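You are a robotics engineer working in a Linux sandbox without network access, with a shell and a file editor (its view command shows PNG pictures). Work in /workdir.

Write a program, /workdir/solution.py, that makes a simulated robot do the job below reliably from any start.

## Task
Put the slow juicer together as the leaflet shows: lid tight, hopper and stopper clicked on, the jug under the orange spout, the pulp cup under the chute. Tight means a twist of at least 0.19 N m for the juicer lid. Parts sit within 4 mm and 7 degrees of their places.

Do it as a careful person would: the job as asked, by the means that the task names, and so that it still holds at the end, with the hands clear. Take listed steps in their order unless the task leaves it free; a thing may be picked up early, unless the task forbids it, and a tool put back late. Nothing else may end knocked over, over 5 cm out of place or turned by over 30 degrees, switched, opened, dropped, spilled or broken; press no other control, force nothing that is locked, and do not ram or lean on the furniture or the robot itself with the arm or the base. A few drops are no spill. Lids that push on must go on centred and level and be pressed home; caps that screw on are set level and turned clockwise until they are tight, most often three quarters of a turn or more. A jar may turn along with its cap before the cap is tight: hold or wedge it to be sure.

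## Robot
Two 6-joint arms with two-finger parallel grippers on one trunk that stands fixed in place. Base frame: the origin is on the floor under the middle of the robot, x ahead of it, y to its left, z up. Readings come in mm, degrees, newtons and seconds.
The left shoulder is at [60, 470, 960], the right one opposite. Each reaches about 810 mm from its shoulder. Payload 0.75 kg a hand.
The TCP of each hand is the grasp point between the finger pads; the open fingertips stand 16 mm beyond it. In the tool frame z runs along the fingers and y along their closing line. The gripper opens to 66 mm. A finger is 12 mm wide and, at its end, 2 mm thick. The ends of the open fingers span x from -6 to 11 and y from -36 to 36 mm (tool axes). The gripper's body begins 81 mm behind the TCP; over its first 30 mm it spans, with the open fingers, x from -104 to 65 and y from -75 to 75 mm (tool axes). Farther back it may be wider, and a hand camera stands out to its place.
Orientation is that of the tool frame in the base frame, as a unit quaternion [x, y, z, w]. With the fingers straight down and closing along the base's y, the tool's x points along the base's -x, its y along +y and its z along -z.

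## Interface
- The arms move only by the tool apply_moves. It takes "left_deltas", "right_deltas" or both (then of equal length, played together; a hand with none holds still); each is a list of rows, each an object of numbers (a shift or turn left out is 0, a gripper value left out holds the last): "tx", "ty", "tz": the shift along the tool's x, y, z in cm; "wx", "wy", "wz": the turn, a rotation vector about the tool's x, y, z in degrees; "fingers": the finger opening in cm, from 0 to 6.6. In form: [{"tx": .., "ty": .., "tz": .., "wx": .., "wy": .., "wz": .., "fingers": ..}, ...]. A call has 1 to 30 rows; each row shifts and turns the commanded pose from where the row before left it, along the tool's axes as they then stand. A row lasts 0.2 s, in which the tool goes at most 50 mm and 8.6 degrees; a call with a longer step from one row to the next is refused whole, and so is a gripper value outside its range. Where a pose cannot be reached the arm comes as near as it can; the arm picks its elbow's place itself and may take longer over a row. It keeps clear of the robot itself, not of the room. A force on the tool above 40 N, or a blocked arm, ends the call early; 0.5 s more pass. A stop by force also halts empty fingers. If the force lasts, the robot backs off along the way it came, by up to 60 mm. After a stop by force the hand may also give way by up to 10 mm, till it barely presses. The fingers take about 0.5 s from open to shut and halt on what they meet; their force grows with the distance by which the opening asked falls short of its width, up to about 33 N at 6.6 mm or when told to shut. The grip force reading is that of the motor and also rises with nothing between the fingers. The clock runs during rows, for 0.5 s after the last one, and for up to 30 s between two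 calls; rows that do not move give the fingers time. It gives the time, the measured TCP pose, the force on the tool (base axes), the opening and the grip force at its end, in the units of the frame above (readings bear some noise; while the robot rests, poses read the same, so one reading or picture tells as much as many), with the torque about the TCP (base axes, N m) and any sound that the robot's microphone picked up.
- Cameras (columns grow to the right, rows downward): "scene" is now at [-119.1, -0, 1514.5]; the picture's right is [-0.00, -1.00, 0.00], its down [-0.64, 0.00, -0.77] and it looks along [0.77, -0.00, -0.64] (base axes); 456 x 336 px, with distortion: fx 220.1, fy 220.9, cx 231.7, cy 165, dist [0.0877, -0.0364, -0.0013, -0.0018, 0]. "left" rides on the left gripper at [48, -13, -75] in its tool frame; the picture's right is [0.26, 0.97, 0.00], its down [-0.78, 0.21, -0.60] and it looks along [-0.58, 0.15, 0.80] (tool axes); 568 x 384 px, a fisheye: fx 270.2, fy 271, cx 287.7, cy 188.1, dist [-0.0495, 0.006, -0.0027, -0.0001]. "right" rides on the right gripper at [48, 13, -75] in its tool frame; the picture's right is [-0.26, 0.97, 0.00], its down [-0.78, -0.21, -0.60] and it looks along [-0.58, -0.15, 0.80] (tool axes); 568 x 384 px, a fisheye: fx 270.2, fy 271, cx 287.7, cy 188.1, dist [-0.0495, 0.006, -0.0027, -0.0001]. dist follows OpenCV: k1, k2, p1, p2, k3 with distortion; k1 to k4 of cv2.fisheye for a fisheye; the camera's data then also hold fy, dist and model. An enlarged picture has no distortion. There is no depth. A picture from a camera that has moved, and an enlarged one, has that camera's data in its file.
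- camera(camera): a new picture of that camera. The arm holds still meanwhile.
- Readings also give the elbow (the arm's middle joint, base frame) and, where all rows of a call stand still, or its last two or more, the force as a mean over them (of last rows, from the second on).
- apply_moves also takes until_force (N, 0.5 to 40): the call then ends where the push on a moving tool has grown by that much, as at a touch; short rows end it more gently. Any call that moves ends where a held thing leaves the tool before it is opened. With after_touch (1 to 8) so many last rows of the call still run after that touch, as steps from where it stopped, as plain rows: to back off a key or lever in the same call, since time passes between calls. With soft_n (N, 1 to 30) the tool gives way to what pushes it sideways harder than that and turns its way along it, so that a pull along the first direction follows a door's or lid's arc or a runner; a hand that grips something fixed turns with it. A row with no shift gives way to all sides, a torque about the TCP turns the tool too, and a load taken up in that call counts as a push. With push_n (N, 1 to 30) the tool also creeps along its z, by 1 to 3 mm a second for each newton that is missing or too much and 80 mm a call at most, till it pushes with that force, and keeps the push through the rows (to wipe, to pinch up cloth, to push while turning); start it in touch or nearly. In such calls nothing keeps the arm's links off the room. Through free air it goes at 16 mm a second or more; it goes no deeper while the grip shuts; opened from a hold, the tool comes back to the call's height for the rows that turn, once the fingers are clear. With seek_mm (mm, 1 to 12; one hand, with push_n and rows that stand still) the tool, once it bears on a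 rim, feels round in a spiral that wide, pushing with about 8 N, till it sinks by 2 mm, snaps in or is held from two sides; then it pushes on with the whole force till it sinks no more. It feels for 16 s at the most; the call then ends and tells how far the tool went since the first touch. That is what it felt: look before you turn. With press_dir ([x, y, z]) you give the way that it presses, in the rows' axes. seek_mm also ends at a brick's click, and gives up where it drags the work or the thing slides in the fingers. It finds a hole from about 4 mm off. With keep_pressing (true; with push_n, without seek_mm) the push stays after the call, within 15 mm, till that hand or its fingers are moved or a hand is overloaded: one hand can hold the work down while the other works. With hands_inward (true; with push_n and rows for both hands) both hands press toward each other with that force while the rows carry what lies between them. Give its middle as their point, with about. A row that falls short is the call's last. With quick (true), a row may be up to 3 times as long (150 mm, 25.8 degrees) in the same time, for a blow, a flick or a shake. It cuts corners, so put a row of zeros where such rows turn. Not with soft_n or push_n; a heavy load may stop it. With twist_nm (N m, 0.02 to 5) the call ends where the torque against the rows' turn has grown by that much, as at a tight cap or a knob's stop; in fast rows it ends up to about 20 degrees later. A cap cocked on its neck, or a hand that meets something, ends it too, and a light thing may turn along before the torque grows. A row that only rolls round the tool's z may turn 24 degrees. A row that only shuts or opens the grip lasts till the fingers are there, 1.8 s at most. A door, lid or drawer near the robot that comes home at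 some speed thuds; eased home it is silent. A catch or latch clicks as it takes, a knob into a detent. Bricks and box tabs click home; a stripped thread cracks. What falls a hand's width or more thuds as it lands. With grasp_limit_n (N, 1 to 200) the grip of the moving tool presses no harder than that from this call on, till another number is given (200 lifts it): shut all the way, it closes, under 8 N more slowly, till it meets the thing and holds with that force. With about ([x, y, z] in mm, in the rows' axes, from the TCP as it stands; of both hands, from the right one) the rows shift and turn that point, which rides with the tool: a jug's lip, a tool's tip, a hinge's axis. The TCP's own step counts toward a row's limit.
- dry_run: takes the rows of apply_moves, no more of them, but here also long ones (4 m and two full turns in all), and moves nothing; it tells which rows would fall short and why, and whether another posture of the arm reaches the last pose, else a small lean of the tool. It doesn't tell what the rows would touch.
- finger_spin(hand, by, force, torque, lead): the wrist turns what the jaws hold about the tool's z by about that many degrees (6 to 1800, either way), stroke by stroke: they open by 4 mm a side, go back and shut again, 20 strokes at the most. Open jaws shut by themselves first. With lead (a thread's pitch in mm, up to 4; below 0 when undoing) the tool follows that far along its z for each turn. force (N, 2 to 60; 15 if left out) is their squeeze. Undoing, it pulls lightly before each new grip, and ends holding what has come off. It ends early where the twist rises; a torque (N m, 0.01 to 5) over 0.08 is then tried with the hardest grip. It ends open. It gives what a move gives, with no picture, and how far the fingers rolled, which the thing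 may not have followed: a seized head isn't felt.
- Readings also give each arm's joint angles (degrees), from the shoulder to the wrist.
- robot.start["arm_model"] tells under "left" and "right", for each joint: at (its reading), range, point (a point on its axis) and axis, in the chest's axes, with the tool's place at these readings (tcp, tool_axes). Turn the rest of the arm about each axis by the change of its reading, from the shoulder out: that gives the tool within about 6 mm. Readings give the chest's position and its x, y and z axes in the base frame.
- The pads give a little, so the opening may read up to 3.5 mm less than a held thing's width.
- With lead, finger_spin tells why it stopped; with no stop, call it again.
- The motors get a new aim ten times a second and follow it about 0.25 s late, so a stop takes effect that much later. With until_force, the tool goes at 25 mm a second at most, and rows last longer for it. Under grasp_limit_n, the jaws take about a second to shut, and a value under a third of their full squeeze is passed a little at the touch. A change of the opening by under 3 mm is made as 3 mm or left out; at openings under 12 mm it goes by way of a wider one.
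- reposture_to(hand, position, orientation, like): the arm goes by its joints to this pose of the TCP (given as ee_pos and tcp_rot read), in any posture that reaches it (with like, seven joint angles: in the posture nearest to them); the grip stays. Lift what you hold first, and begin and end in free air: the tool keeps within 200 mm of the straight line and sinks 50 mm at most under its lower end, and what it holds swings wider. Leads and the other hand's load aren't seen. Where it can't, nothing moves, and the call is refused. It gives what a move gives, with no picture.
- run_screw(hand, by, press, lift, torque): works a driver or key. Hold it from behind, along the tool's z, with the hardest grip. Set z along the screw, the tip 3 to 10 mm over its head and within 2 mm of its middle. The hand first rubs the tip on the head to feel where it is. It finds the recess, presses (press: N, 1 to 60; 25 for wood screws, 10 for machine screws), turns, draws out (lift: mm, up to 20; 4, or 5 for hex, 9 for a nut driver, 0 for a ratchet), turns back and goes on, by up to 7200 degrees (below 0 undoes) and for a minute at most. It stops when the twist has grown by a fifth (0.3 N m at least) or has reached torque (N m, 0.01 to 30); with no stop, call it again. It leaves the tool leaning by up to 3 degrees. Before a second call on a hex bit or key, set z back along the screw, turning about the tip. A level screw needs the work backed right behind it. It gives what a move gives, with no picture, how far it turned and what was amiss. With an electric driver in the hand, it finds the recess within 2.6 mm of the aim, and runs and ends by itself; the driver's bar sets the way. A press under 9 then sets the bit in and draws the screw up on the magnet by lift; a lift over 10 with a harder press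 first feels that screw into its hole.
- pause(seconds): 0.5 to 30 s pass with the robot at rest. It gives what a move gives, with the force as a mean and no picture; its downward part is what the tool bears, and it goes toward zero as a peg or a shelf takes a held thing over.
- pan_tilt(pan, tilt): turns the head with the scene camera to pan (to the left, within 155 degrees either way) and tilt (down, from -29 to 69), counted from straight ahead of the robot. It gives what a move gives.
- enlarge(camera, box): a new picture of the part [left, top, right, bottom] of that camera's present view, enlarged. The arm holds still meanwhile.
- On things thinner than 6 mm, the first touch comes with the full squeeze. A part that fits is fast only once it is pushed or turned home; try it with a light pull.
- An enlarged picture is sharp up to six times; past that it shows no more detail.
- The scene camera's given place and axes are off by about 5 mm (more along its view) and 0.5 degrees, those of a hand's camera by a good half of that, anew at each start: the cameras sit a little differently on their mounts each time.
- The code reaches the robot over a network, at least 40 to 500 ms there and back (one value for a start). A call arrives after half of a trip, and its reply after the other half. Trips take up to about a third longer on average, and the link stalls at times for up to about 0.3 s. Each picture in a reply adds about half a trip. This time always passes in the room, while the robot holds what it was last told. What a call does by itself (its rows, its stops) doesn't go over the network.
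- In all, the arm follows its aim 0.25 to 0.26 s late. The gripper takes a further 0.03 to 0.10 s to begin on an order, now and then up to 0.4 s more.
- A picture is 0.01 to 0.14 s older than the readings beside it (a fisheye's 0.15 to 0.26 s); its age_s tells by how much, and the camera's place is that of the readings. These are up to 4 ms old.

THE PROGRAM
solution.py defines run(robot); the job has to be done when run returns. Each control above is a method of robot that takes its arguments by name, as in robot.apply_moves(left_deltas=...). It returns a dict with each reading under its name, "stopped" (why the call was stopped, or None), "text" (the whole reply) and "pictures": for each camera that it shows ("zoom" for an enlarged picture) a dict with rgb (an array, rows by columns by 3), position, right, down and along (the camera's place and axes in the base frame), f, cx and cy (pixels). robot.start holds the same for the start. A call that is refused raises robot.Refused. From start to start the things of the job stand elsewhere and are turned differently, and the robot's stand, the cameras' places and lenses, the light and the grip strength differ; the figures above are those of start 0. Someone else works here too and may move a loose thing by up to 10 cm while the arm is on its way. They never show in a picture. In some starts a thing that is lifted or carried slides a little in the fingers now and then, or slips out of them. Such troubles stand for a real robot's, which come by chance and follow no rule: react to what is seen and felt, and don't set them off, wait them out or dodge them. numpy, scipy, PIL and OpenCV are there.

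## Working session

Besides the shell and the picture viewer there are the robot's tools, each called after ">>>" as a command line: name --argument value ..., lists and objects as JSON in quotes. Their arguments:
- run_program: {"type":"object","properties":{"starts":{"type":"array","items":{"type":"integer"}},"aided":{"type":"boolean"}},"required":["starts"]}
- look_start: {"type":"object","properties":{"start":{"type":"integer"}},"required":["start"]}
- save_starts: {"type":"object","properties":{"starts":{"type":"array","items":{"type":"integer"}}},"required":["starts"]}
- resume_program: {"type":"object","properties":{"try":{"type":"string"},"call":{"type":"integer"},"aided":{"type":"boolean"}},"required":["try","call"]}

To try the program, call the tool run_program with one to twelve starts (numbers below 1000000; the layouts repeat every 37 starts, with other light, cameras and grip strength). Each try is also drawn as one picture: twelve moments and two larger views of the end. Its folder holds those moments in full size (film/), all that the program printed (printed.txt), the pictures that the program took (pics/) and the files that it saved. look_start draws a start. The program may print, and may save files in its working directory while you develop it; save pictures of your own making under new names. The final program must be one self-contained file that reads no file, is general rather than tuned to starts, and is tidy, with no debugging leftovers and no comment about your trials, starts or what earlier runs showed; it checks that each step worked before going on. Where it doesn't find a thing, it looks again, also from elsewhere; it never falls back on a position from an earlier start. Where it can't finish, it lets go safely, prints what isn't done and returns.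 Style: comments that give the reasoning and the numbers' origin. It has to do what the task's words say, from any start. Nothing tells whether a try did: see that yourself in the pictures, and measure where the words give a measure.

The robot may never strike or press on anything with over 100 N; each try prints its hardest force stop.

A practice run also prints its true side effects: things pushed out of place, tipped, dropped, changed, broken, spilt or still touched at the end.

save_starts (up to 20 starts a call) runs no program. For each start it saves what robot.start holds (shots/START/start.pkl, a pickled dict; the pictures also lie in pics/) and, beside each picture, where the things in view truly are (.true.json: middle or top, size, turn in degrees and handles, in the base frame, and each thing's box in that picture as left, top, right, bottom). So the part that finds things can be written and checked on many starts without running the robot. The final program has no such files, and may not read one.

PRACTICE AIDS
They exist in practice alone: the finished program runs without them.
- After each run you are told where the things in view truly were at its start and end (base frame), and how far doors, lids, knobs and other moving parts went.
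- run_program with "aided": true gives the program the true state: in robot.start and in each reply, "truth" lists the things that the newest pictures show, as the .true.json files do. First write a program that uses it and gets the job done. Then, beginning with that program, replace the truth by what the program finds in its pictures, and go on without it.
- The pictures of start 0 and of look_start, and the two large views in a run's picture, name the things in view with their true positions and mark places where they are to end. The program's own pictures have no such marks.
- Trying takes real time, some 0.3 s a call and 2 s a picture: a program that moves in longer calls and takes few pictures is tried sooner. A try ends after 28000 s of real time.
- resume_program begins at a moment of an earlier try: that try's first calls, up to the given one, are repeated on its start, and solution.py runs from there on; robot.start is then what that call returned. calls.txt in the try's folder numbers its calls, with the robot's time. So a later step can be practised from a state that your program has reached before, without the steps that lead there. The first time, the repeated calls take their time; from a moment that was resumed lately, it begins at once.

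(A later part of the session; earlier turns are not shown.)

```bash
cd /workdir && ls && cat tmp/dev_solution.py && wc -l src/*.py && diff -r src tmp/src_052
```

```text
__pycache__
ba.py
ba2.py
build.py
dbg.py
dev.py
ed.py
exp.py
fake.py
ff.sh
fitarm.py
fitfinger.py
harness.py
lg.sh
lint.py
lst.py
models0.py
mont.py
off.py
override.py
ovl.py
pics
py
runs
see.py
sends.py
shots
show.py
solution.py
src
start0
tmp
trace_job.py
import os, sys
os.environ['OMP_NUM_THREADS']=os.environ['OPENBLAS_NUM_THREADS']='1'
sys.path.insert(0,'/workdir')
from trace_job import *
def run(robot):
    main(robot,troubles=9)
   430 src/a_geo.py
   115 src/b_parts.py
   341 src/c_arm.py
   199 src/d_eyes.py
   184 src/d_find.py
   239 src/e_plan.py
   306 src/f_moves.py
   441 src/g_job.py
    12 src/z_log.py
  2267 total
diff -r src/g_job.py tmp/src_052/g_job.py
41,42c41,42
<         strict = min((2.8 if PARTS[name].lead else 1.7) + 0.4 * self.placings[name], 3.5)
<         return self.sits(name, PARTS[name].proud, min(strict + 1.3 * (name in self.passed), 3.9))
---
>         strict = min((2.8 if PARTS[name].lead else 2.0) + 0.4 * self.placings[name], 3.5)
>         return self.sits(name, PARTS[name].proud, min(strict + 0.9 * (name in self.passed), 3.9))
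51d50
<         self.square_motor()
61,66d59
<     def square_motor(self):
<         """Only its small key shows how the motor is turned. If it looks square to the board, that shows it better."""
<         motor, board = self.things["motor"], self.things["board"]
<         if motor.known and abs(askew := yaw(inv(board.pose) @ motor.pose)) < 4:
<             self.belief.tell((motor.motion() - board.motion())[5:], [-askew], [0.1])
< 
149,150c142,143
<     def release_bowl(self, arm):
<         bowl, self.steadied = self.things["bowl"], None
---
>     def release_bowl(self):
>         arm, bowl, self.steadied = self.arms[0], self.steadied, None
154c147
<         self.let_go(arm, arm.opening + 2, UP)
---
>         self.let_go(arm, PARTS["bowl"].width, UP)
157,176d149
<     def square_bowl(self):
<         """The bowl's play on the motor can leave its spout 6 mm ahead of or behind its place over the jug.
< 
<         The fingers then shut lightly on the stopper from where it should be, which swings the bowl back.
<         """
<         arm, stopper = self.arms[1], self.things["stopper"]
<         for _ in range(3):
<             self.rest(*self.arms)
<             self.look(arm, stopper.pose[:3, 3], aside=True)
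<             place = self.things["motor"].pose @ pose(p=np.add(PARTS["bowl"].seat, PARTS["stopper"].seat))
<             LOG('   spout off',(inv(place) @ stopper.pose)[:3,3].round(1))
<             if abs((inv(place) @ stopper.pose)[0, 3]) < 2.2:
<                 break
<             way = self.planner.transfer(arm, "stopper", place, place, True, lambda holds: 100 * holds[..., 1, 1] ** 2)
<             if way is None:
<                 raise Trouble("the bowl cannot be turned back")
<             arm.grip(48, grasp_limit_n=11)
<             self.take_hold(arm, "stopper", inv(stopper.pose) @ place @ spin(way.turn) @ way.grasp)
<             self.release_bowl(arm)
< 
222c195
<             if self.sits(name, enough - 1, 3.5 if part.lead else 1.3 + 0.3 * attempt):
---
>             if self.sits(name, enough - 1, 3.5 if part.lead else 1.6 + 0.4 * attempt):
242,243c215
<             play = {"jug": (1.5, 1.5), "motor": (0.2, 0.1)}.get(part.base, (0.4, 0.7))  # mm and degrees
<             base.shake([play[0], play[0], 0.1, 0.1, 0.1, play[1]])
---
>             base.shake([1.5, 1.5, 0.1, 0.1, 0.1, 1.5] if part.base == "jug" else [0.4, 0.4, 0.1, 0.1, 0.1, 0.7])
365c337
<             self.release_bowl(left)
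---
>             self.release_bowl()
372,373d343
<         elif name == "pusher":
<             self.square_bowl()
397c367
<                     self.release_bowl(arm)
---
>                     self.release_bowl()
```

```bash
cd /workdir && cat src/g_job.py && cat trace_job.py
```

```text
from src.f_moves import *
# ----------------------------------------------------------------------------
# The job
# ----------------------------------------------------------------------------

# How the two parts that click are pressed: the opening of the fingers, the point of the tool that bears, and the pitch.
# The shut tips bear on the stopper's cap. The open fingers wedge in the hopper's rim, so that it is pressed evenly.
PRESSES = {"stopper": (0, np.array([3.6, 0, 16]), 20), "hopper": (66, np.array([11, 0, -4.0]), 35)}
TRIES = 9  # for each step


def nearest(arms, M):
    return min(arms, key=lambda arm: norm(arm.shoulder - M[:3, 3]))


class Job(Hands):
    def __init__(self, robot):
        super().__init__(robot)
        self.fast = set()  # the parts that have clicked or are tight
        self.passed = set()  # the parts that were seen to be in their places
        self.tries, self.placings = dict.fromkeys(PARTS, 0), dict.fromkeys(PARTS, 0)
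        self.setbacks = Trouble, robot.Refused, ValueError  # the last from a fit or a plan that has nothing to go on

    def seat(self, name):
        """Where a part belongs; while its base is not yet in place, where it will belong."""
        part = PARTS[name]
        there = part.base == "motor" or self.sits(part.base, 8, 8)
        return (self.things[part.base].pose if there else self.seat(part.base)) @ pose(p=part.seat)

    def sits(self, name, above=0.0, within=2.5):
        """Whether the part is at its place, or up to so many mm above it. The job allows 4 mm and 7 degrees."""
        part, body = PARTS[name], self.things[name]
        if not (body.known and self.things["motor"].known):
            return False
        off = inv(self.seat(name)) @ body.pose
        turned = abs(wrap(yaw(off), part.period)) if part.period else 0
        return norm(off[:3, 3] - np.clip(off[2, 3], 0, above) * UP) < within and max(lean(off), turned) < 1.8 * within

    def placed(self, name):
        """A part must first be brought well within the limit; after that it is left alone while it is within it."""
        strict = min((2.8 if PARTS[name].lead else 1.7) + 0.4 * self.placings[name], 3.5)
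        return self.sits(name, PARTS[name].proud, min(strict + 1.3 * (name in self.passed), 3.9))

    def done(self, name):
        return name in self.passed and self.placed(name) and (name in self.fast or not PARTS[name].proud)

    def survey(self):
        """A part that was lost over its place and is nowhere on the table may have fallen into it, or lie cocked."""
        lost = dict(self.planner.lost)
        super().survey()
        self.square_motor()
        for name in self.missing():
            if name in lost and name in PARTS and norm((self.seat(name)[:3, 3] - lost[name])[:2]) < 40:
                self.rest(*self.arms)
                seat, cameras = self.seat(name), [self.eyes.head] + [arm.camera for arm in self.arms]
                guesses = [(shifted(seat, mm * UP), six(3, 4)) for mm in np.arange(0, PARTS[name].lead + 8, 8)]
                guesses += [(shifted(seat, PARTS[name].lead * UP) @ spin(way) @ hinge(1, tilt) @ spin(-way), six(5, 5))
                            for tilt in (12, 24) for way in range(0, 360, 45)]
                Search(self.eyes, [self.eyes.zoom(camera, seat[:3, 3], 260) for camera in cameras]).find(name, guesses)

    def square_motor(self):
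        """Only its small key shows how the motor is turned. If it looks square to the board, that shows it better."""
        motor, board = self.things["motor"], self.things["board"]
        if motor.known and abs(askew := yaw(inv(board.pose) @ motor.pose)) < 4:
            self.belief.tell((motor.motion() - board.motion())[5:], [-askew], [0.1])

    def idle(self, arm):
        return self.arms[arm is self.arms[0]]

    def arms_for(self, name):
        """The arms that may put a part in its place. The stopper needs the left one to hold the bowl."""
        return self.arms[1:] if name == "stopper" else self.arms

    def way_to_seat(self, name, start=None, bound=60):
        """The best way to bring a part to its place from where it is, or from another pose."""
        start = self.things[name].pose if start is None else start
        wish = (lambda holds: trespass(holds, -1, 70)) if name == "stopper" else None  # room for the left hand
        return self.planner.best(self.arms_for(name), name, start, self.seat(name), True, wish, bound=bound)

    def spots(self, name, arms, lying=False):
        return self.planner.spots(name, arms, [(SHAPES[other], self.seat(other)) for other in ("cup", "jug")], lying)

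    def stand_plan(self, name, bound):
        """The best transfer, and its goal, that stands a part at a free spot from where it can go to its place."""
        start, best = self.things[name].pose, None
        for spot in self.spots(name, [nearest(self.arms, start), nearest(self.arms_for(name), self.seat(name))])[:50]:
            for turn in (0, 45, -45, 90, -90, 180) if PARTS[name].period else (0,):
                goal = spot @ spin(turn + yaw(start))
                second = self.way_to_seat(name, goal, bound)
                rest = second.cost if second else 40  # if the seat is still out of reach, a further move may help
                first = rest < bound and self.planner.best(self.arms, name, start, goal, False, bound=bound - rest)
                if first:
                    best, bound = (first, goal), first.cost + rest - 0.5
            if bound < 4:
                break
        return best

    def lay_plan(self, name, bound):
        """The same for a part that cannot be stood up from how it lies: it is first laid on its side so that it can.

        Near the ground the hand can pitch through 90 degrees at the most. So a part that stands on its head is only
        tipped well past its balance, and topples the rest of the way.
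        """
        body, board, best = self.things[name], self.things["board"], None
        tilt, on_head = min(lying_tilts(body.shape), key=lambda tilt: abs(tilt - 90)), lean(body.pose) > 150
        spots = self.spots(name, [nearest(self.arms, body.pose)], lying=True)
        for spot, way in itertools.product(spots[:20:2], range(0, 360, 45)):
            goal, laid = (rested(board, body.shape, spin(way) @ hinge(1, tilt + more), spot[None, :3, 3])[0]
                          for more in (20 * on_head, 0))
            second = self.planner.best(self.arms, name, laid, spot, False, bound=bound)
            rest = second.cost if second else 35 if on_head else np.inf
            first = rest < bound and self.planner.best(self.arms, name, body.pose, goal, False, bound=bound - rest)
            if first:
                best, bound = (first, goal), first.cost + rest - 0.5
        return best

    def shift(self, name, bound=70):
        """Moves a part to a better spot. Tells whether there was one that costs less than `bound`."""
        plan = self.stand_plan(name, bound) or (lean(self.things[name].pose) > 30 and self.lay_plan(name, bound))
        if plan:
            way, goal = plan
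            self.pick(way.arm, name, way.grasp)
            self.set_down(way.arm, goal @ spin(way.turn))
            self.rest(way.arm)
            if self.missing():
                self.survey()
        return bool(plan)

    def neighbours(self, name, M, within):
        """The loose parts that are so near this one when it is at M, the nearest first."""
        P = apply(M, SHAPES[name].skin(8))
        gaps = {other: body.shape.dist(apply(inv(body.pose), P)).min() for other, body in self.things.items()
                if other in PARTS and other != name and body.known and body.parent is None and not self.placed(other)}
        return [other for other in sorted(gaps, key=gaps.get) if gaps[other] < within]

    def steady_bowl(self):
        """The bowl only stands on the motor and tips when its spout is pressed, so the left hand holds its far rim."""
        def wish(holds):
            return np.where(apply(holds, PAD[None])[..., 0, 1] > 35, trespass(holds, 1, 0), np.inf)

        arm, bowl = self.arms[0], self.things["bowl"]
        way = self.planner.transfer(arm, "bowl", bowl.pose, bowl.pose, False, wish)
        if way is None:
            raise Trouble("the bowl cannot be held")
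        self.take_hold(arm, "bowl", way.grasp)
        self.steadied = bowl
        bowl.shake(SWAY)

    def release_bowl(self, arm):
        bowl, self.steadied = self.things["bowl"], None
        arm.relax()
        bowl.shake(SWAY)
        bowl.settle(pose(p=PARTS["bowl"].seat) @ spin(yaw(bowl.relative)), [0.6, 0.6, 0.5, 0.4, 0.4, 20])
        self.let_go(arm, arm.opening + 2, UP)
        self.look(self.arms[1], apply(bowl.pose, bowl.shape.middle))

    def square_bowl(self):
        """The bowl's play on the motor can leave its spout 6 mm ahead of or behind its place over the jug.

        The fingers then shut lightly on the stopper from where it should be, which swings the bowl back.
        """
        arm, stopper = self.arms[1], self.things["stopper"]
        for _ in range(3):
            self.rest(*self.arms)
            self.look(arm, stopper.pose[:3, 3], aside=True)
            place = self.things["motor"].pose @ pose(p=np.add(PARTS["bowl"].seat, PARTS["stopper"].seat))
            LOG('   spout off',(inv(place) @ stopper.pose)[:3,3].round(1))
            if abs((inv(place) @ stopper.pose)[0, 3]) < 2.2:
                break
            way = self.planner.transfer(arm, "stopper", place, place, True, lambda holds: 100 * holds[..., 1, 1] ** 2)
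            if way is None:
                raise Trouble("the bowl cannot be turned back")
            arm.grip(48, grasp_limit_n=11)
            self.take_hold(arm, "stopper", inv(stopper.pose) @ place @ spin(way.turn) @ way.grasp)
            self.release_bowl(arm)

    def over_seat(self, body, turn, mm):
        """The tool's pose that has a held part so many mm above its place."""
        return self.seat(body.name) @ pose(p=mm * UP) @ spin(turn) @ inv(body.relative)

    def bring(self, arm, name, turn):
        """Carries a held part to just above its place."""
        high, low = (self.over_seat(arm.held, turn, PARTS[name].lead + mm) for mm in (28, 10))
        aside = self.way_round(name, self.seat(name))
        self.travel(arm, high if aside is None else shifted(high, aside))
        if aside is not None:
            self.move(arm, arm.line(shifted(low, aside), low), 10)

    def insert(self, arm, name, turn):
        """Lowers the part that the hand holds above its place into it, and lets it go."""
        part, body = PARTS[name], self.things[name]

        def at(mm):
            return self.over_seat(body, turn + twist, mm)

        def foot():
            return body.relative[:3, 3]

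        body.shake(six(1, 2), PAD)
        self.look(arm, body.pose[:3, 3], aside=True)
        # The auger stays on top of its six-sided shaft, 19 mm high, until its socket is turned to fit; from then
        # on it slides home by itself. Any other part that catches on an edge is twisted to and fro.
        end = part.drop + part.proud
        sweep = [*range(5, 31, 5), 20, 10, *range(0, -31, -5)]
        twists, enough = (sweep, 16) if name == "auger" else ((3, -3, 0), end + 3)
        allowance = np.zeros(3)
        for attempt in range(5):
            if body.support < FAINT or self.neighbours(name, self.seat(name), 8):
                raise Trouble(f"the {name} or its place is not as it was")
            twist = 0
            self.need_room(arm, at(end + 3), part.base)
            self.enter(arm, lambda mm: shifted(at(mm), allowance), foot, part.lead)
            if part.lead:
                height = self.lower(arm, at, foot(), end)
                for twist in twists if enough < height < 30 else ():
                    height = self.lower(arm, at, foot(), end, 4)
                    if height <= enough:
                        break
                arm.relax()
            body.shake(six(1, 2), PAD)
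            self.look(arm, body.pose[:3, 3], aside=True)
            if self.sits(name, enough - 1, 3.5 if part.lead else 1.3 + 0.3 * attempt):
                break
            # It tends to miss the same way each time, most of all where it slides on a rim, so aim to the other side.
            off = (body.pose - self.seat(name))[:3, 3] * [1, 1, 0]
            allowance = -unit(off) * min(0.4 * norm(off), 1.1)
        else:
            raise Trouble(f"the {name} does not go in")
        self.placings[name] += 1
        self.let_go(arm, part.width, UP)
        self.verify(arm, name)

    def verify(self, arm, name):
        """Looks whether a part that was let go is at its place; if so, it is reckoned as one with what carries it."""
        part, body, base = PARTS[name], self.things[name], self.things[PARTS[name].base]
        rest = pose(p=part.seat + (name not in self.fast) * part.proud * UP)
        body.ride(base if part.lead else None)
        fall = body.local[2, 3] - rest[2, 3] if part.lead else 0
        if part.lead:
            body.local = shifted(body.local, -fall * UP)
            body.shake([1, 1, 2, 2, 2, 1])
            play = {"jug": (1.5, 1.5), "motor": (0.2, 0.1)}.get(part.base, (0.4, 0.7))  # mm and degrees
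            base.shake([play[0], play[0], 0.1, 0.1, 0.1, play[1]])
        views = self.look(arm, apply(body.pose, body.shape.middle), aside=True)
        if body.known and (fall > 5 or body.support < 0.5):  # it may have stuck on its way down
            self.eyes.refit(views, body, [1.5, 1.5, 3 + abs(fall) / 2, 4, 4, 4])
        if not self.placed(name) or body.support < FAINT:
            if body.known:
                body.ride(None)
            raise Trouble(f"the {name} does not sit right")
        self.passed.add(name)
        if part.lead:
            body.settle(rest @ spin(yaw(body.relative)), [0.6, 0.6, 0.5, 0.4, 0.4, 20])

    def click(self, arm, name):
        """Presses a part that sits loosely, ever harder, until it is heard to snap home. That takes about 20 N."""
        body, (opening, point, pitch) = self.things[name], PRESSES[name]

        def at(mm):
            top = apply(body.pose, body.shape.box[1] * UP) + mm * UP
            heading = np.degrees(np.arctan2(*(top - arm.shoulder)[1::-1]))
            return pose(p=top) @ spin(heading) @ hinge(1, 180 - pitch) @ pose(p=-point)

        while pitch < 60 and not arm.reading_for(at(45), 5)[1]:
            pitch += 5
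        arm.grip(opening)
        self.travel(arm, at(45))
        for _ in range(3):  # pressed askew, it only cocks; let go, it stands straight again
            self.look(arm, body.pose[:3, 3], aside=True)
            if body.support < 0.35 or not self.sits(name, PARTS[name].proud, 4):
                break
            self.enter(arm, at, lambda: point, 1)
            for force in range(3, 34, 5):
                # The finger follows what gives under it, but not so far that it may have slid off.
                aim = arm.pressing(at(-min(arm.miss(at(0), point)[2], 10)), point, -force * UP)
                cut = arm.snapped or arm.run([aim], 5, touching=True)
                if cut or arm.snapped or norm(arm.miss(at(0), point)[:3] / (6, 6, 14)) > 1:
                    break
            if arm.snapped:
                self.fast.add(name)
            self.draw_back(arm, UP)
            if arm.snapped:
                break
        self.verify(arm, name)
        if name not in self.fast:
            raise Trouble(f"the {name} did not click")

    def tighten(self):
        """Turns the lid clockwise, stroke by stroke, until it is down and has stopped the hand twice running."""
        lid = self.things["lid"]
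        self.rest(*self.arms)
        (_, hold, swing), arm = min(((self.planner.stroke(arm), arm) for arm in self.arms), key=lambda o: o[0][0])
        if hold is None:
            raise Trouble("the lid cannot be turned")
        heading, turned, squeeze, cut, tight = yaw(lid.pose), 0, 14, None, False

        def at(angle, mm=0.0):
            return pose(p=lid.pose[:3, 3] + mm * UP) @ spin(heading - angle) @ hold

        self.travel(arm, at(0, 40))
        self.look(arm, lid.pose[:3, 3], aside=True)
        self.move(arm, arm.line(at(0)), 12)
        while not tight and turned < 600:
            self.look(arm, lid.pose[:3, 3], aside=True)
            self.move(arm, [arm.steer(at(0), PAD, 0.8)], 8)
            arm.grip(0, 6, grasp_limit_n=squeeze)
            seated, stopped = self.sits("lid", within=1.5), bool(cut)
            cut = arm.run(arm.line(*[at(a, -a / 45) for a in np.arange(15, swing + 1, 15)], step=22), 25,
                          touching=True, twist_nm=0.24)
            angle = wrap(heading - yaw(arm.pose @ inv(hold)))
            turned += angle
            tight = seated and stopped and bool(cut) and angle < 25
            squeeze += 5 * (seated and not cut)
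            LOG('   turn',round(turned),cut and cut[:60],arm.miss(at(angle),PAD),arm.reply[arm.side+'_torque'])
            arm.relax()
            arm.grip(66, 3, grasp_limit_n=200)
            lid.local = shifted(lid.relative, -min(angle / 45, max(lid.relative[2, 3] - PARTS["lid"].seat[2], 0)) * UP)
            self.belief.x[lid.slot] = 0
            lid.shake([0.5, 0.5, 1.5, 0.3, 0.3, 0])
            self.things["bowl"].shake([0.4, 0.4, 0.1, 0.2, 0.2, 1.5])
            self.move(arm, arm.line(*[at(a) for a in np.linspace(angle, 0, 7)[1:]], step=25), 30)
        self.draw_back(arm, UP)
        if tight:
            self.fast.add("lid")
        self.verify(arm, "lid")
        if not tight:
            raise Trouble("the lid does not get tight")

    def make_way(self, name):
        """Clears a part and its place, and shifts it or its neighbours until there is a fair way to bring it there."""
        part = self.things[name]
        riders = [other for other, body in self.things.items() if body.parent is part]
        for other in riders + self.neighbours(name, self.seat(name), 8):
            if not self.shift(other):
                raise Trouble(f"there is no way to move the {other}")
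        way = self.way_to_seat(name)
        for _ in range(3):
            if way and (way.cost < 14 or not self.shift(name, way.cost - 4)):
                break
            if not (way or self.shift(name) or any(map(self.shift, self.neighbours(name, part.pose, 70)))):
                break
            way = self.way_to_seat(name)
        if way is None:
            raise Trouble(f"there is no way to bring the {name} to its place")
        return way

    def fit(self, name):
        """Does what is still to do of one step of the leaflet."""
        (left, right), loose = self.arms, not self.placed(name)
        left.snapped = right.snapped = False
        if loose:
            self.fast.discard(name)
            self.passed.discard(name)
            way = self.make_way(name)
            self.pick(way.arm, name, way.grasp)
            self.bring(way.arm, name, way.turn)
        if name == "stopper":
            self.steady_bowl()
        if loose:
            self.insert(way.arm, name, way.turn)
        elif name not in self.passed:
            self.verify(nearest(self.arms, self.seat(name)), name)
        if name == "stopper":
            self.click(right, name)
            self.release_bowl(left)
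        elif name == "hopper":
            arm = nearest(self.arms, self.seat(name))
            self.rest(self.idle(arm))
            self.click(arm, name)
        elif name == "lid":
            self.tighten()
        elif name == "pusher":
            self.square_bowl()

    def put_away(self, arm):
        """Sets down what the hand holds: at a free spot, or else where it came from."""
        body = arm.held
        points, obstacles = hand_points(PARTS[body.name].width + 12), self.planner.obstacles(arm)
        for spot in self.spots(body.name, [arm])[:40]:
            goals = spot @ spin(TURNS)
            (q, fine), above = (arm.reading_for(shifted(goals, mm * UP) @ inv(body.relative), 3) for mm in (0, 40))
            fine &= above[1] & (self.planner.clearance(arm, q, points, obstacles) > 4)
            cost = np.where(fine, strain(q), np.inf)
            if cost.min() < 8:
                return self.set_down(arm, goals[cost.argmin()])
        self.planner.lost.clear()  # nothing stood there a moment ago
        self.set_down(arm, arm.taken_from)

    def recover(self):
        """Empties both hands without dropping anything, and draws them back."""
        for arm in sorted(self.arms, key=lambda arm: not arm.held):
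            try:
                if arm.held:
                    self.lift_clear(arm)
                    self.put_away(arm)
                elif self.steadied and arm is self.arms[0]:
                    self.release_bowl(arm)
                elif np.abs(arm.q - self.home(arm)).max() > 3:
                    arm.relax()
                    self.let_go(arm, arm.opening, UP)
                self.rest(arm)
            except self.setbacks as trouble:
                print(f"While clearing the hands: {trouble}.")

    def next_step(self):
        """The first step that is to be done. One that has had all its tries is passed if its part is nearly right."""
        for name, part in PARTS.items():
            given_up = self.tries[name] >= TRIES and self.sits(name, part.proud, 4 if part.lead else 10)
            if not (self.done(name) or given_up or part.under in self.passed):
                return name
        return None

    def assemble(self):
        checked, troubles = False, 0
        while troubles < 30:
            try:
                if any(arm.held for arm in self.arms):
                    raise Trouble("a hand is not empty")
                if self.missing() or not (self.next_step() or checked):
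                    self.survey()
                    checked = True
                name = self.next_step()
                if name is None or self.tries[name] >= TRIES:
                    break
                self.tries[name] += 1
                if not (self.things[name].known and self.things["motor"].known):
                    raise Trouble(f"the {name if self.things['motor'].known else 'motor'} is not to be found")
                checked = False
                self.fit(name)
                self.rest(*self.arms)
            except self.setbacks as trouble:
                print(f"Trying again: {trouble}.")
                troubles += 1
                self.recover()
        self.recover()
        undone = [name for name in PARTS if not self.done(name)]
        print("Not done: " + ", ".join(undone) + "." if undone else "The juicer is put together.")


def run(robot):
    Job(robot).assemble()
"""Practice only: logs the steps of a job to log.txt and saves checkpoints."""
import functools, traceback
from harness import *
from src.g_job import *
import src.z_log as Z, src.g_job as G, src.f_moves as F, src.d_find as DF, src.e_plan as EP
def short(a):
    if isinstance(a,G.Arm): return a.side
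    if isinstance(a,np.ndarray): return str((a[:3,3] if a.shape==(4,4) else a).round(0)) if a.size<17 else '..'
    if callable(a): return ''
    if isinstance(a,list): return '['+','.join(map(short,a))+']'
    if isinstance(a,float): return f'{a:.1f}'
    return str(a)
def hook(cls,name,after=None,quiet=False):
    f=getattr(cls,name)
    @functools.wraps(f)
    def g(self,*a,**k):
        if not quiet: LOG(name,*map(short,a),k or '')
        Z.STATE['depth']+=1
        try: out=f(self,*a,**k)
        except Exception as e:
            if not getattr(e,'told',0): e.told=1; LOG('!!',repr(e))
            raise
        finally: Z.STATE['depth']-=1
        if after: after(self,out,*a)
        return out
    setattr(cls,name,g)
def off(J,n):
    p=PARTS[n]
    if not (J.things[n].known and J.things[p.base].known): return '?'
    o=inv(J.seat(n))@J.things[n].pose
    s=f'off {o[:3,3].round(1)} lean {lean(o):.1f} yaw {yaw(o):.0f} sup {J.things[n].support:.2f}/{J.things[p.base].support:.2f}'
    T=J.robot.truth
    if n in T and 'motor' in T:
        t=T[n]; s+=f' | true c-motor {(np.array(t["centre"])-T["motor"]["centre"]).round(1)[:2]} foot {t["foot_top_z"][0]} tilt {t["tilt"]}'
    return s
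def trace(J,pics=True,keep_=True):
    Z.STATE.update(file='log.txt',n=lambda:J.robot.n)
    os.environ['KEEP']='1' if keep_ else '0'
    if pics: spy(J)
    J.robot.arms=J.arms
    def surveyed(J,out):
        for n,b in J.things.items(): LOG('  ',(err(J,n) or f'{n} {b.pose[:3,3].round()} lean {lean(b.pose):.0f} sup {b.support:.2f}') if b.known else n+' MISSING')
    def looked(J,out,arm,*a):
        cur=getattr(J,'cur',None)
        if getattr(J,'cur2',None): cur=J.cur2
        if arm.held: cur=arm.held.name
        if cur and J.things[cur].known: LOG('  look',cur,off(J,cur) if norm((J.things[cur].pose-J.seat(cur))[:2,3])<20 else err(J,cur) or f'sup {J.things[cur].support:.2f}')
        else: LOG('  look',cur)
    hook(G.Job,'survey',surveyed); hook(G.Job,'look',looked,True)
    for n in 'square_bowl release_bowl shift steady_bowl insert verify click tighten recover pick enter let_go set_down put_away'.split(): hook(G.Job,n)
    hook(G.Job,'take_hold',lambda J,o,arm,*a:LOG('  held',state(arm)),True)
    hook(G.Job,'lower',lambda J,o,arm,*a:LOG('  lowered to',round(o,1),'of',a[2],'F',arm.force),True)
    hook(G.Arm,'renew_aim',lambda A,o:LOG('  q-aim',(A.q-A.aim).round(2)))
    hook(G.Job,'check',lambda J,o,*a:o and LOG('  GONE',[(b.name,round(float(b.support),2)) for b in o]),True)
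    hook(EP.Planner,'best',lambda P,o,*a:Z.STATE['depth']==0 and LOG('  plan',a[1],o and f'{o.arm.side} cost {o.cost:.1f} turn {o.turn} pad {apply(o.grasp,PAD).round()} lean {180-lean(o.grasp):.0f}'),True)
    hook(DF.Search,'find',lambda S,o,n,*a:len(S.views)==2 and LOG('  refind',n,o),True)
    shift=G.Job.shift
    def shift2(J,name,*a):
        J.cur2=name
        try: return shift(J,name,*a)
        finally: J.cur2=None
    G.Job.shift=shift2
    fit=G.Job.fit
    def fit2(J,name):
        J.cur=name; J.tries[name]-=1; save(J,f'{J.robot.n:04d}_{name}'); J.tries[name]+=1
        LOG('== FIT',name,'bias',J.arms[0].bias.round(1),J.arms[1].bias.round(1),'t',J.robot.last.get('t'),'cpu',round(time.process_time()),time.strftime('%H:%M:%S')); 
        if name==getattr(G,'STOP',None): raise SystemExit
        fit(J,name)
    G.Job.fit=fit2
def main(robot,resume=None,stop=None,exp=None,troubles=4,**k):
    G.STOP=stop
    J=load(robot,resume) if resume else G.Job(Tap(robot))
    trace(J,**k)
    said=[]
    def say(t):
        LOG('PRINT',t); said.append(t)
        if len(said)<=troubles or not t.startswith(('Trying','While')): print(t[:110])
        if len(said)==troubles and t.startswith(('Trying','While')): raise SystemExit
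    G.print=F.print=say
    try:
        if exp:
            if not resume: J.survey()
            exp(J)
        else: J.assemble()
    except SystemExit: pass
    except Exception:
        LOG(traceback.format_exc()); print(traceback.format_exc()[-300:])
    LOG('END t',J.robot.last.get('t'),'cpu',round(time.process_time()),time.strftime('%H:%M:%S'))
```

```bash
cd /workdir && cat src/f_moves.py && cat src/b_parts.py
```

```text
from src.e_plan import *
# ----------------------------------------------------------------------------
# Handling: finding, taking and setting down
# ----------------------------------------------------------------------------

# How far a hand moves the bowl by holding it: on the motor it has 3 degrees of play, and it lifts on one side.
SWAY = np.array([1.2, 1.2, 1.5, 1.5, 1.5, 2.5])


class Hands:
    def __init__(self, robot):
        self.robot, self.belief = robot, Belief()
        self.arms = [Arm(robot, side, self.belief) for side in ("left", "right")]
        self.things = {name: Body(self.belief, name, shape) for name, shape in SHAPES.items()}
        self.eyes = Eyes(robot, self.belief, self.arms, self.things)
        self.planner = Planner(self.arms, self.things)
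        self.steadied = None  # the part that a hand holds still in its place

    def home(self, arm):
        """The readings at which an arm is out of the way and its camera has the juicer in view from the side."""
        side = np.sign(arm.shoulder[1])
        return arm.angles(pose(p=(310, 500 * side, 1060)) @ spin(-88 * side) @ hinge(1, 142))

    def move(self, arm, path, pace=30, **options):
        cut = arm.run(path, pace, **options)
        if cut and arm.held and "left the tool" in cut:
            body, arm.held = arm.held, None
            self.lose(body)
            raise Trouble(f"the {body.name} slipped out of the fingers")
        if cut:
            raise Trouble(f"the {arm.side} arm was stopped: {cut}")

    def lose(self, body):
        self.planner.lost[body.name] = body.pose[:3, 3]
        body.forget()

    def go(self, arm, goal):
        """Takes an arm to these readings by a free way. From beside a missing thing it first goes straight up."""
        for _ in range(4):
            if self.planner.clearance(arm, arm.q[None], self.planner.carried(arm), self.planner.hazes())[0] < 5:
                self.draw_back(arm, UP)
        self.move(arm, self.planner.route(arm, goal), 25 if arm.held else 40)

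    def travel(self, arm, H):
        goal, fine = arm.reading_for(H)
        if not fine:
            raise Trouble(f"the {arm.side} hand cannot reach")
        self.go(arm, goal)

    def rest(self, *arms):
        for arm in arms:
            if np.abs(arm.q - self.home(arm)).max() > 3:
                self.go(arm, self.home(arm))
            if arm.adrift:
                arm.renew_aim()
            if arm.opening < 60:  # open fingers hide less
                arm.grip(66)

    def missing(self):
        """The things that are to be looked for. What rides on one of them is found with it."""
        return [name for name in COLOURS if self.things[name].local is None]

    def check(self, views):
        """Takes in these pictures. Tells which loose things are not where they were, and forgets those places."""
        gone = []
        for body, points in self.eyes.register(views).items():
            if body.name in COLOURS and body.parent is None and points > 40:
                if body.support < 0.4:  # it may only have been nudged
                    self.eyes.refit(views, body, [7, 7, 0.3, 0.3, 0.3, 7])
                if body.support < FAINT:
                    gone.append(body)
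                    self.lose(body)
        return gone

    def find_board(self):
        """Finds the board, which all else is reckoned from, and gives the picture of the table that showed it."""
        for tilt in (55, 45, 64):
            self.eyes.aim_head(tilt)
            whole = self.eyes.panorama()
            if Search(self.eyes, [whole]).find("board"):
                return whole
        raise Trouble("the board is not to be seen")

    def survey(self):
        """Finds all that is not known: by the head's camera, and then from above by those of the hands."""
        board = self.things["board"]
        if board.known:
            self.rest(*self.arms)
            whole = self.eyes.panorama()
            self.check([whole])
        else:
            for arm in self.arms:  # they start high above everything
                self.move(arm, [self.home(arm)], 40)
                arm.renew_aim()
            whole = self.find_board()
        wanted = self.missing()
        for name in wanted:
            if name != "stopper":  # that is too small to be found from afar
                Search(self.eyes, [whole]).find(name)
        for ahead, aside in ((-110, 330), (-110, 210), (0, 400), (-150, 480)):
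            doubtful = [name for name in wanted if self.doubtful(name)]
            if not doubtful:
                break
            for arm in self.arms:
                side = np.sign(arm.shoulder[1])
                H = pose(p=board.pose[:3, 3] + (ahead, aside * side, 340)) @ hinge(1, 180)
                if arm.reading_for(H)[1]:
                    self.travel(arm, H)
            views = [self.eyes.picture(arm.camera) for arm in self.arms]
            self.check(views)
            for name in [name for name in COLOURS if name in doubtful + self.missing()]:
                Search(self.eyes, [whole] + views).find(name)
            wanted = self.missing()
        self.planner.lost.clear()

    def doubtful(self, name):
        """From one side alone, a faint thing or one that seems to lie is easily mistaken."""
        body = self.things[name]
        return not body.known or lean(body.pose) > 30 or body.support < 0.6

    def look(self, arm, point, aside=False):
        """Looks at a place with the hand's camera and the head's and, if asked, with the other hand's from the side."""
        if arm.held:
            arm.held.shake(six(0.3, 0.4), PAD)
        if self.steadied:
            self.steadied.shake(SWAY / 4)
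        views = [self.eyes.picture(arm.camera), self.eyes.zoom(self.eyes.head, point, 260)]
        views += [self.eyes.zoom(other.camera, point, 260) for other in self.arms if aside and other is not arm]
        for body in self.check(views):  # a thing is moved by 100 mm at most
            place = self.planner.lost[body.name]
            Search(self.eyes, [self.eyes.zoom(self.eyes.head, place, 420), views[0]], place, 115).find(body.name)
            if self.doubtful(body.name):
                body.forget()
        for sd in (3, 8):
            if arm.held and arm.held.support < 0.62:  # it may have slid in the fingers
                self.eyes.refit(views, arm.held, six(sd, 1.5 * sd), PAD)
        if self.steadied and self.steadied.support < 0.65:
            self.eyes.refit(views, self.steadied, SWAY)
        return views

    def look_closely(self, arm, body):
        """Looks at a loose part under the hand. Tells how far off it was believed to be; None if it is gone."""
        before, part = body.pose, PARTS[body.name]
        views = self.look(arm, apply(before, body.shape.middle))
        if body.known and body.parent is None and (body.support < 0.7 or part.period):
            # Close up it may turn out to lie or to be turned otherwise than it seemed from afar.
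            Search(self.eyes, views, apply(body.pose, body.shape.middle * UP), 24).find(body.name)
        if not body.known:
            return None
        if not part.period:  # a round part has no turn of its own, so it keeps the one that was planned with
            body.local = body.local @ spin(-yaw(inv(before) @ body.pose))
        return gap(before, body.pose)

    def trim(self, arm, H, point, caution):
        """Lines up a point of the tool so that a turn of the shoulder alone takes it to its place at H.

        Tells the shoulder's angle for that, and whether the arm was moved.
        """
        for attempt in range(6):
            goal = arm.steer(H, point, caution + 0.1 * attempt)
            step = np.where(np.arange(6) == 1, arm.q, goal)
            if attempt == 5 or np.abs(step - arm.q).max() <= 0.05:
                return goal[1], attempt > 0
            self.move(arm, [step], 8)

    def take_hold(self, arm, name, grasp):
        """Shuts the fingers on a part, with the tool at `grasp` in the part's frame."""
        body, part = self.things[name], PARTS[name]

        def at(mm):
            return shifted(body.pose @ grasp, mm * self.planner.way_in(name, body.pose))

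        arm.grip(min(part.width + 24, 66))
        self.travel(arm, at(HOVER))
        if body.parent is None:
            body.shake([2, 2, 0.3, 0.3, 0.3, 0.5] if lean(body.pose) < 3 else six(2, 3))
        # From high up the hand can follow a part that was moved; with the fingers beside it, it cannot.
        for upper, lower, leeway in ((HOVER, 18, six(45, 15)), (18, 0, six(6, 8))):
            moved = self.look_closely(arm, body)
            if moved is None or norm(moved / leeway) > 1:
                raise Trouble(f"the {name} is not where it was")
            path = arm.line(at(upper), at(lower)) if norm(moved[:3]) > 6 else arm.line(at(lower))
            others = self.planner.obstacles(arm, [name])
            if self.planner.clearance(arm, path, hand_points(arm.opening), others).min() < -1:
                raise Trouble(f"there is no room for the fingers at the {name}")
            self.move(arm, path, 12)
        for _ in range(2):
            if norm(arm.miss(at(0), PAD)[:3]) > 1.5:
                self.move(arm, [arm.steer(at(0), PAD, 0.8)], 8)
        arm.grip(0, 4)
        if not max(part.width - 4.5, 0.8) < arm.opening < part.width + 4:
            raise Trouble(f"the fingers did not shut on the {name} as they should")

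    def pick(self, arm, name, grasp):
        body = self.things[name]
        self.planner.failed.append((arm, body.pose @ grasp))  # until the part has come along
        self.take_hold(arm, name, grasp)
        arm.held, arm.taken_from = body, body.pose
        body.ride(arm)
        self.slide_near(arm)
        self.lift_clear(arm)
        body.shake(six(1.5, 3), PAD)
        self.look(arm, apply(body.pose, body.shape.middle))
        if body.support < FAINT:
            raise Trouble(f"the {name} did not come along")
        self.planner.failed.pop()

    def slide_near(self, arm):
        """Beyond a reach of some 710 mm the shoulder cannot lift a load, so that is first slid toward it."""
        inward = (arm.shoulder - arm.held.pose[:3, 3]) * [1, 1, 0]
        excess, points = norm(inward) - 685, self.planner.carried(arm)
        if excess < 15 or lean(arm.held.pose) > 3:
            return
        options, others = [], self.planner.obstacles(arm, ["board"])
        for angle, mm in itertools.product(range(-45, 46, 15), np.linspace(10, excess, 5)):
            H = shifted(arm.pose, mm * apply(spin(angle), unit(inward)))
            path = np.array([nudged(arm.pose, share * gap(arm.pose, H)) for share in (0.33, 0.67, 1)])
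            free = self.planner.room(apply(path, points) + 12 * UP, others).min()
            if free > 3 and arm.reading_for(H)[1]:
                options.append((mm * np.cos(np.radians(angle)) + 2 * min(free, 10), H))
        if options:
            self.move(arm, arm.line(max(options, key=lambda option: option[0])[1]), 10, touching=True)

    def way_round(self, name, M):
        """The step aside that a thing at M needs before it can rise: under the bowl's outlets there are only 23 mm."""
        bowl = self.things["bowl"]
        if PARTS[name].lead or not bowl.known or lean(M) > 30:
            return None
        roofed = bowl.shape.dist(apply(inv(bowl.pose) @ shifted(M, 35 * UP), SHAPES[name].skin(6))).min() < 3
        return 75 * unit((M - bowl.pose)[:3, 3] * [1, 1, 0]) if roofed and bowl.parent else None

    def lift_clear(self, arm):
        """Goes up until the hand and what it holds are clear of all else."""
        aside = self.way_round(arm.held.name, arm.held.pose)
        if aside is not None:
            self.move(arm, arm.line(shifted(arm.pose, 6 * UP), shifted(arm.pose, 8 * UP + aside)), 10)
        for _ in range(4):
            self.draw_back(arm, UP)
            if self.planner.clearance(arm, arm.q[None], self.planner.carried(arm), self.planner.obstacles(arm))[0] > 10:
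                break

    def lower(self, arm, at, point, end, force=8):
        """Goes down in short steps to the height `end`, pressing where it sticks. Tells the height reached."""
        def height():
            return -arm.miss(at(0), point)[2]

        push = 0
        while height() > end + 1.2 and push <= force:
            before = height()
            self.move(arm, [arm.pressing(at(max(before - 5, end - 1)), point, -push * UP)], 5, touching=True)
            push = push + 4 if height() > before - 1 else max(push - 4, 0)
        return height()

    def enter(self, arm, at, point, height):
        """Lines up just above a height, by pictures from three sides, and goes 3 mm below it by the shoulder alone."""
        self.move(arm, arm.line(at(height + 8)), 10)
        for caution in (0.35, 0.6, 0.85):
            self.look(arm, apply(arm.pose, point()), aside=True)
            if abs(arm.miss(at(height + 8), point())[2]) > 4 or norm(arm.miss(at(height), point())[:2]) > 7:
                self.move(arm, arm.line(at(height + 8)), 8)
            shoulder, moved = self.trim(arm, at(height), point(), caution)
            if not moved:
                break
        beyond = np.degrees(3 / norm(arm.pose[:2, 3] - arm.shoulder[:2]))
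        self.move(arm, [np.where(np.arange(6) == 1, shoulder + beyond, arm.q)], 3, touching=True)

    def let_go(self, arm, width, way):
        """Opens the fingers a little and draws them back."""
        if arm.held:
            arm.held.ride(None)
            arm.held.shake([1.5, 1.5, 1.5, 1.5, 1.5, 2])
            arm.held = None
        arm.grip(min(width + 11, 66), 3, grasp_limit_n=200)
        self.draw_back(arm, way)

    def draw_back(self, arm, way):
        """Goes 40 mm this way; at the end of its reach the arm also comes back a little."""
        for back in (0, 8, 20, 40):
            H = shifted(arm.pose, 40 * way + back * unit(arm.shoulder - arm.pose[:3, 3]))
            if arm.reading_for(H)[1]:
                return self.move(arm, arm.line(H), 10)

    def need_room(self, arm, H, but=None):
        """Makes sure that no loose thing has come to where the hand and its load are about to go."""
        loose = [(b.shape, b.pose) for b in self.things.values()
                 if b.known and b.parent is None and b.name in PARTS and b.name != but]
        if self.planner.room(apply(H[None], self.planner.carried(arm)), loose + self.planner.hazes())[0] < -1:
            raise Trouble(f"something is in the way of the {arm.held.name}")

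    def set_down(self, arm, goal):
        """Stands what the hand holds at a free place."""
        body = arm.held

        def at(mm):
            return shifted(goal, mm * UP) @ inv(body.relative)

        self.travel(arm, at(30))
        body.shake(six(1, 2), PAD)
        self.look(arm, goal[:3, 3])
        self.need_room(arm, at(6))
        self.move(arm, arm.line(at(6)), 8)
        self.lower(arm, at, body.relative[:3, 3], 0, 4)
        arm.relax()
        self.let_go(arm, PARTS[body.name].width, self.planner.way_in(body.name, goal))
        body.settle(goal, [20, 20, 0.3, 0.3, 0.3, 20] if lean(goal) < 3 else six(20, 20))
        self.look_closely(arm, body)
from src.a_geo import *
# ----------------------------------------------------------------------------
# The things. Each has its origin under the middle of its foot, z up its axis and
# x, y as the robot's when it is turned as the leaflet shows. The sizes were
# measured by fitting these outlines to close-up pictures (good to about 0.3 mm).
# ----------------------------------------------------------------------------

C = "crease"
TABLE = 745  # the height of the table's top


def post(azimuth, half_width):
    """One of the four uprights of the cage."""
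    return Hull(apply(spin(azimuth), block((51.2, 54.2), (-half_width, half_width), (7.5, 50)).corners))


SHAPES = {
    "board": Shape(block((-170, 170), (-400, 400), (0, 12), 1.5, creases=True)),
    "motor": Shape(Lathe([(0, 0), (64, 0), (67.8, 4), (68.1, 14, C), (62, 117, C), (61.8, 123), (61, 124.2),
                          (0, 124.2)]),
                   block((-14.7, 14.7), (-14.7, 14.7), (122, 134.4), 2.5),
                   Lathe([(0, 130), (6, 130), (6, 157.3), (2.8, 162, C), (0, 162)])),
    "cup": Shape(Lathe([(0, 0), (31, 0), (32.9, 1.3), (35.9, 100, C), (33.9, 100, C), (30.8, 3), (0, 3)])),
    "jug": Shape(Lathe([(0, 0), (36.7, 0, C), (40.1, 92, C), (37.9, 92, C), (34.5, 3), (0, 3)], clear=True),
                 Wire([(-41, 0, 76.4), (-57.3, 0, 76), (-62, 0, 73.5), (-65.3, 0, 67.2), (-64.7, 0, 34.3),
                       (-62.2, 0, 27.2), (-56.7, 0, 22.8), (-39, 0, 21)], 5)),
    "sieve": Shape(Lathe([(0, 0), (15, 0), (26.5, 8.8), (34, 20.5), (42.3, 20.5), (42.3, 29.7, C), (32.4, 29.9, C),
                          (32.4, 20.5, C), (25.5, 9.5), (14.5, 1.5), (0, 1.5)])),
    "bowl": Shape(Lathe([(16, 0), (59.6, 0, C), (60.1, 78, C), (56.4, 78, C), (56.6, 6), (16, 6)], clear=True),
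                  Lathe([(59.8, 60), (61.1, 60), (61.1, 63.2), (59.8, 63.2)]),
                  block((-15.4, 15.4), (59.6, 103.5), (0.4, 23.2), 2.5),
                  block((-7.7, 7.7), (-95.8, -59.5), (0.2, 15.4), 2),
                  Lathe([(6.8, 0), (11.1, 0), (11.2, 21.5, C), (6.8, 21.8, C)], at=(0, -105, 0))),
    "stopper": Shape(Lathe([(0, 0), (4.5, 0), (6.3, 2), (6.3, 11.5), (12, 11.5), (12, 25.8), (10.6, 28, C), (0, 28)])),
    "cage": Shape(Lathe([(50.4, 50), (54.8, 50.3), (54.8, 61.8, C), (50.3, 62, C)]),
                  Lathe([(50.4, 0), (54.5, 0), (54.6, 7.5, C), (50.3, 7.9, C)]),
                  post(-45, 4), post(135, 4), post(45, 3.5), post(-135, 3.5)),
    "strainer": Shape(Lathe([(33.1, 0), (35.8, 0), (36.7, 7.3), (47, 57), (48, 63.3), (54.5, 63.3), (54.5, 68),
                             (45.8, 68, C), (44.4, 55.5), (34.5, 7.3)])),
    "auger": Shape(Lathe([(0, 0), (29.5, 0), (31.4, 20), (26.3, 39.7), (19.3, 51.2), (8.3, 60), (8.4, 72.6),
                          (7, 75, C), (0, 75)])),
    "lid": Shape(Lathe([(61.5, 0), (64.1, 0), (64.3, 14.4), (62.5, 16.6, C), (27.5, 16.6), (24.3, 18.5, C),
                        (24.2, 74, C), (20.5, 74, C), (20.5, 13), (61.5, 13)])),
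    "hopper": Shape(Lathe([(25, 0), (29.2, 0), (29.3, 13.1), (33.2, 15), (47.1, 37.8), (47.2, 50, C), (43.9, 50, C),
                           (44, 39), (30.5, 16.9, C), (21.3, 16.9, C), (21.3, 14), (25, 14)])),
    "pusher": Shape(Lathe([(0, 0), (17.5, 0), (19.6, 2), (19.4, 52), (26.7, 52), (26.9, 56.3, C), (12.6, 59.8, C),
                           (12, 92), (14.9, 94.8), (12.9, 101, C), (0, 101)])),
}


# Mean colours in the terms of View.tones (lightness, blueness, greenness), less that of the board.
# The plainest come first: they are looked for in this order, and what is found explains its edges away.
COLOURS = {"motor": (-0.4, 0.5, -0.15), "lid": (-0.6, 0.75, -0.15), "cup": (-0.9, 0.6, -0.15),
           "sieve": (-0.6, 0.7, -0.2), "strainer": (-0.8, 0.35, -0.15), "pusher": (-0.95, 0.3, -0.2),
           "hopper": (0, 0.4, -0.15), "auger": (-0.75, -0.45, -0.1), "cage": (0.05, 0.35, -0.15),
           "bowl": (-0.25, 0.25, -0.15), "jug": (-0.25, 0.2, -0.15), "stopper": (-0.45, 0.35, 1.1)}
ORANGE = (-0.6, -1.3, 0)  # the last solid of the jug, the bowl and the cage, which shows how they are turned


def finger_shape(side):
    """One finger in the tool frame, with y counted from the middle of its tip's inner face."""
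    def slices(*rows):
        return Hull([(x, side * y, z) for z, xs, ys in rows for x in xs for y in ys])

    return Shape(slices((16, (-1.2, 8.4), (0.1, 1.6)), (-38, (-20, 19.2), (5.1, 25.2))),
                 slices((-34, (-19, 19), (4.7, 24)), (-47, (-24, 27), (5, 27)), (-58, (-24, 27), (5, 27)),
                        (-60, (-17, 18), (3, 27)), (-82, (-17, 18), (3, 27))))


FINGERS = {side: finger_shape(side) for side in (1, -1)}
# The rail, the wrist, the housing on the tool's -x side and the hand camera on its +x side.
HAND = Shape(block((-26, 26), (-76, 76), (-113, -81)), block((-32, 32), (-32, 32), (-225, -100)),
             block((-104, -26), (-26, 26), (-142, -81)), block((26, 66), (-28, 28), (-102, -72)))

# The beam that bears the shoulders, with the margin that the robot keeps from it (mapped by dry_run).
BEAM = Shape(block((-200, 192), (-700, 700), (0, 846), 15))

# A thing that has gone missing may be anywhere in this disc round its old place: 100 mm off, and as large as the lid.
HAZE = Shape(Hull(np.vstack([ring(170, z, 90)[0] for z in (TABLE, TABLE + 115)])))

# The leaflet stands behind the board; this is the room kept free for it, in the board's frame.
LEAFLET = Shape(Hull([(x, y, z) for x, z in ((195, 0), (420, 0), (270, 290), (330, 290)) for y in (-240, 260)]))


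@dataclass
class Part:
    """How a part is held and where it belongs."""

    base: str        # the thing that it goes onto or beside
    seat: tuple      # where its foot belongs, in the frame of that thing
    lead: float      # how far it goes down from the first rim that it must pass
    radius: float    # it is pinched by its wall at this radius (0: it is taken round its middle) ...
    height: float    # ... and height,
    width: float     # where it is this thick
    taper: float = 0.0   # and leans outward by so many degrees
    period: float = 0.0  # after how many degrees it looks the same again (0: it is round)
    drop: float = 0.0    # how far it is let fall where the fingers cannot follow it
    proud: float = 0.0   # how far above its seat it stays until it is screwed or pressed home
    under: str = ""      # once this other part is in place, it cannot be taken up again


# In the leaflet's order. The places of the cup and the jug are scaled from its view from above.
PARTS = {
    "cup": Part("motor", (0, 110, 0), 0, 34.6, 88, 2, taper=1.8),
    "jug": Part("motor", (0, -114, 0), 0, 38.7, 80, 2.2, taper=2.1, period=360, under="bowl"),
    "sieve": Part("jug", (0, 0, 71.5), 21, 37.4, 28.5, 10, drop=3, under="bowl"),
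    "bowl": Part("motor", (0, 0, 125), 38, 58.3, 69, 3.7, period=360, under="stopper"),
    "stopper": Part("bowl", (0, -105, 10.3), 11.5, 0, 21, 24, proud=1),
    "cage": Part("bowl", (0, 0, 8), 70, 52.6, 58, 4.5, period=180, drop=23, under="strainer"),
    "strainer": Part("bowl", (0, 0, 8), 70, 50.2, 66, 8.7, drop=14, under="auger"),
    "auger": Part("bowl", (0, 0, 10.2), 68, 0, 68, 16.7, under="lid"),
    "lid": Part("bowl", (0, 0, 64), 14, 0, 50, 48.5, proud=7, under="hopper"),
    "hopper": Part("lid", (0, 0, 60), 14, 45.6, 44, 3.3, proud=1, under="pusher"),
    "pusher": Part("hopper", (0, 0, -35), 52, 0, 92, 26.5),
}
```

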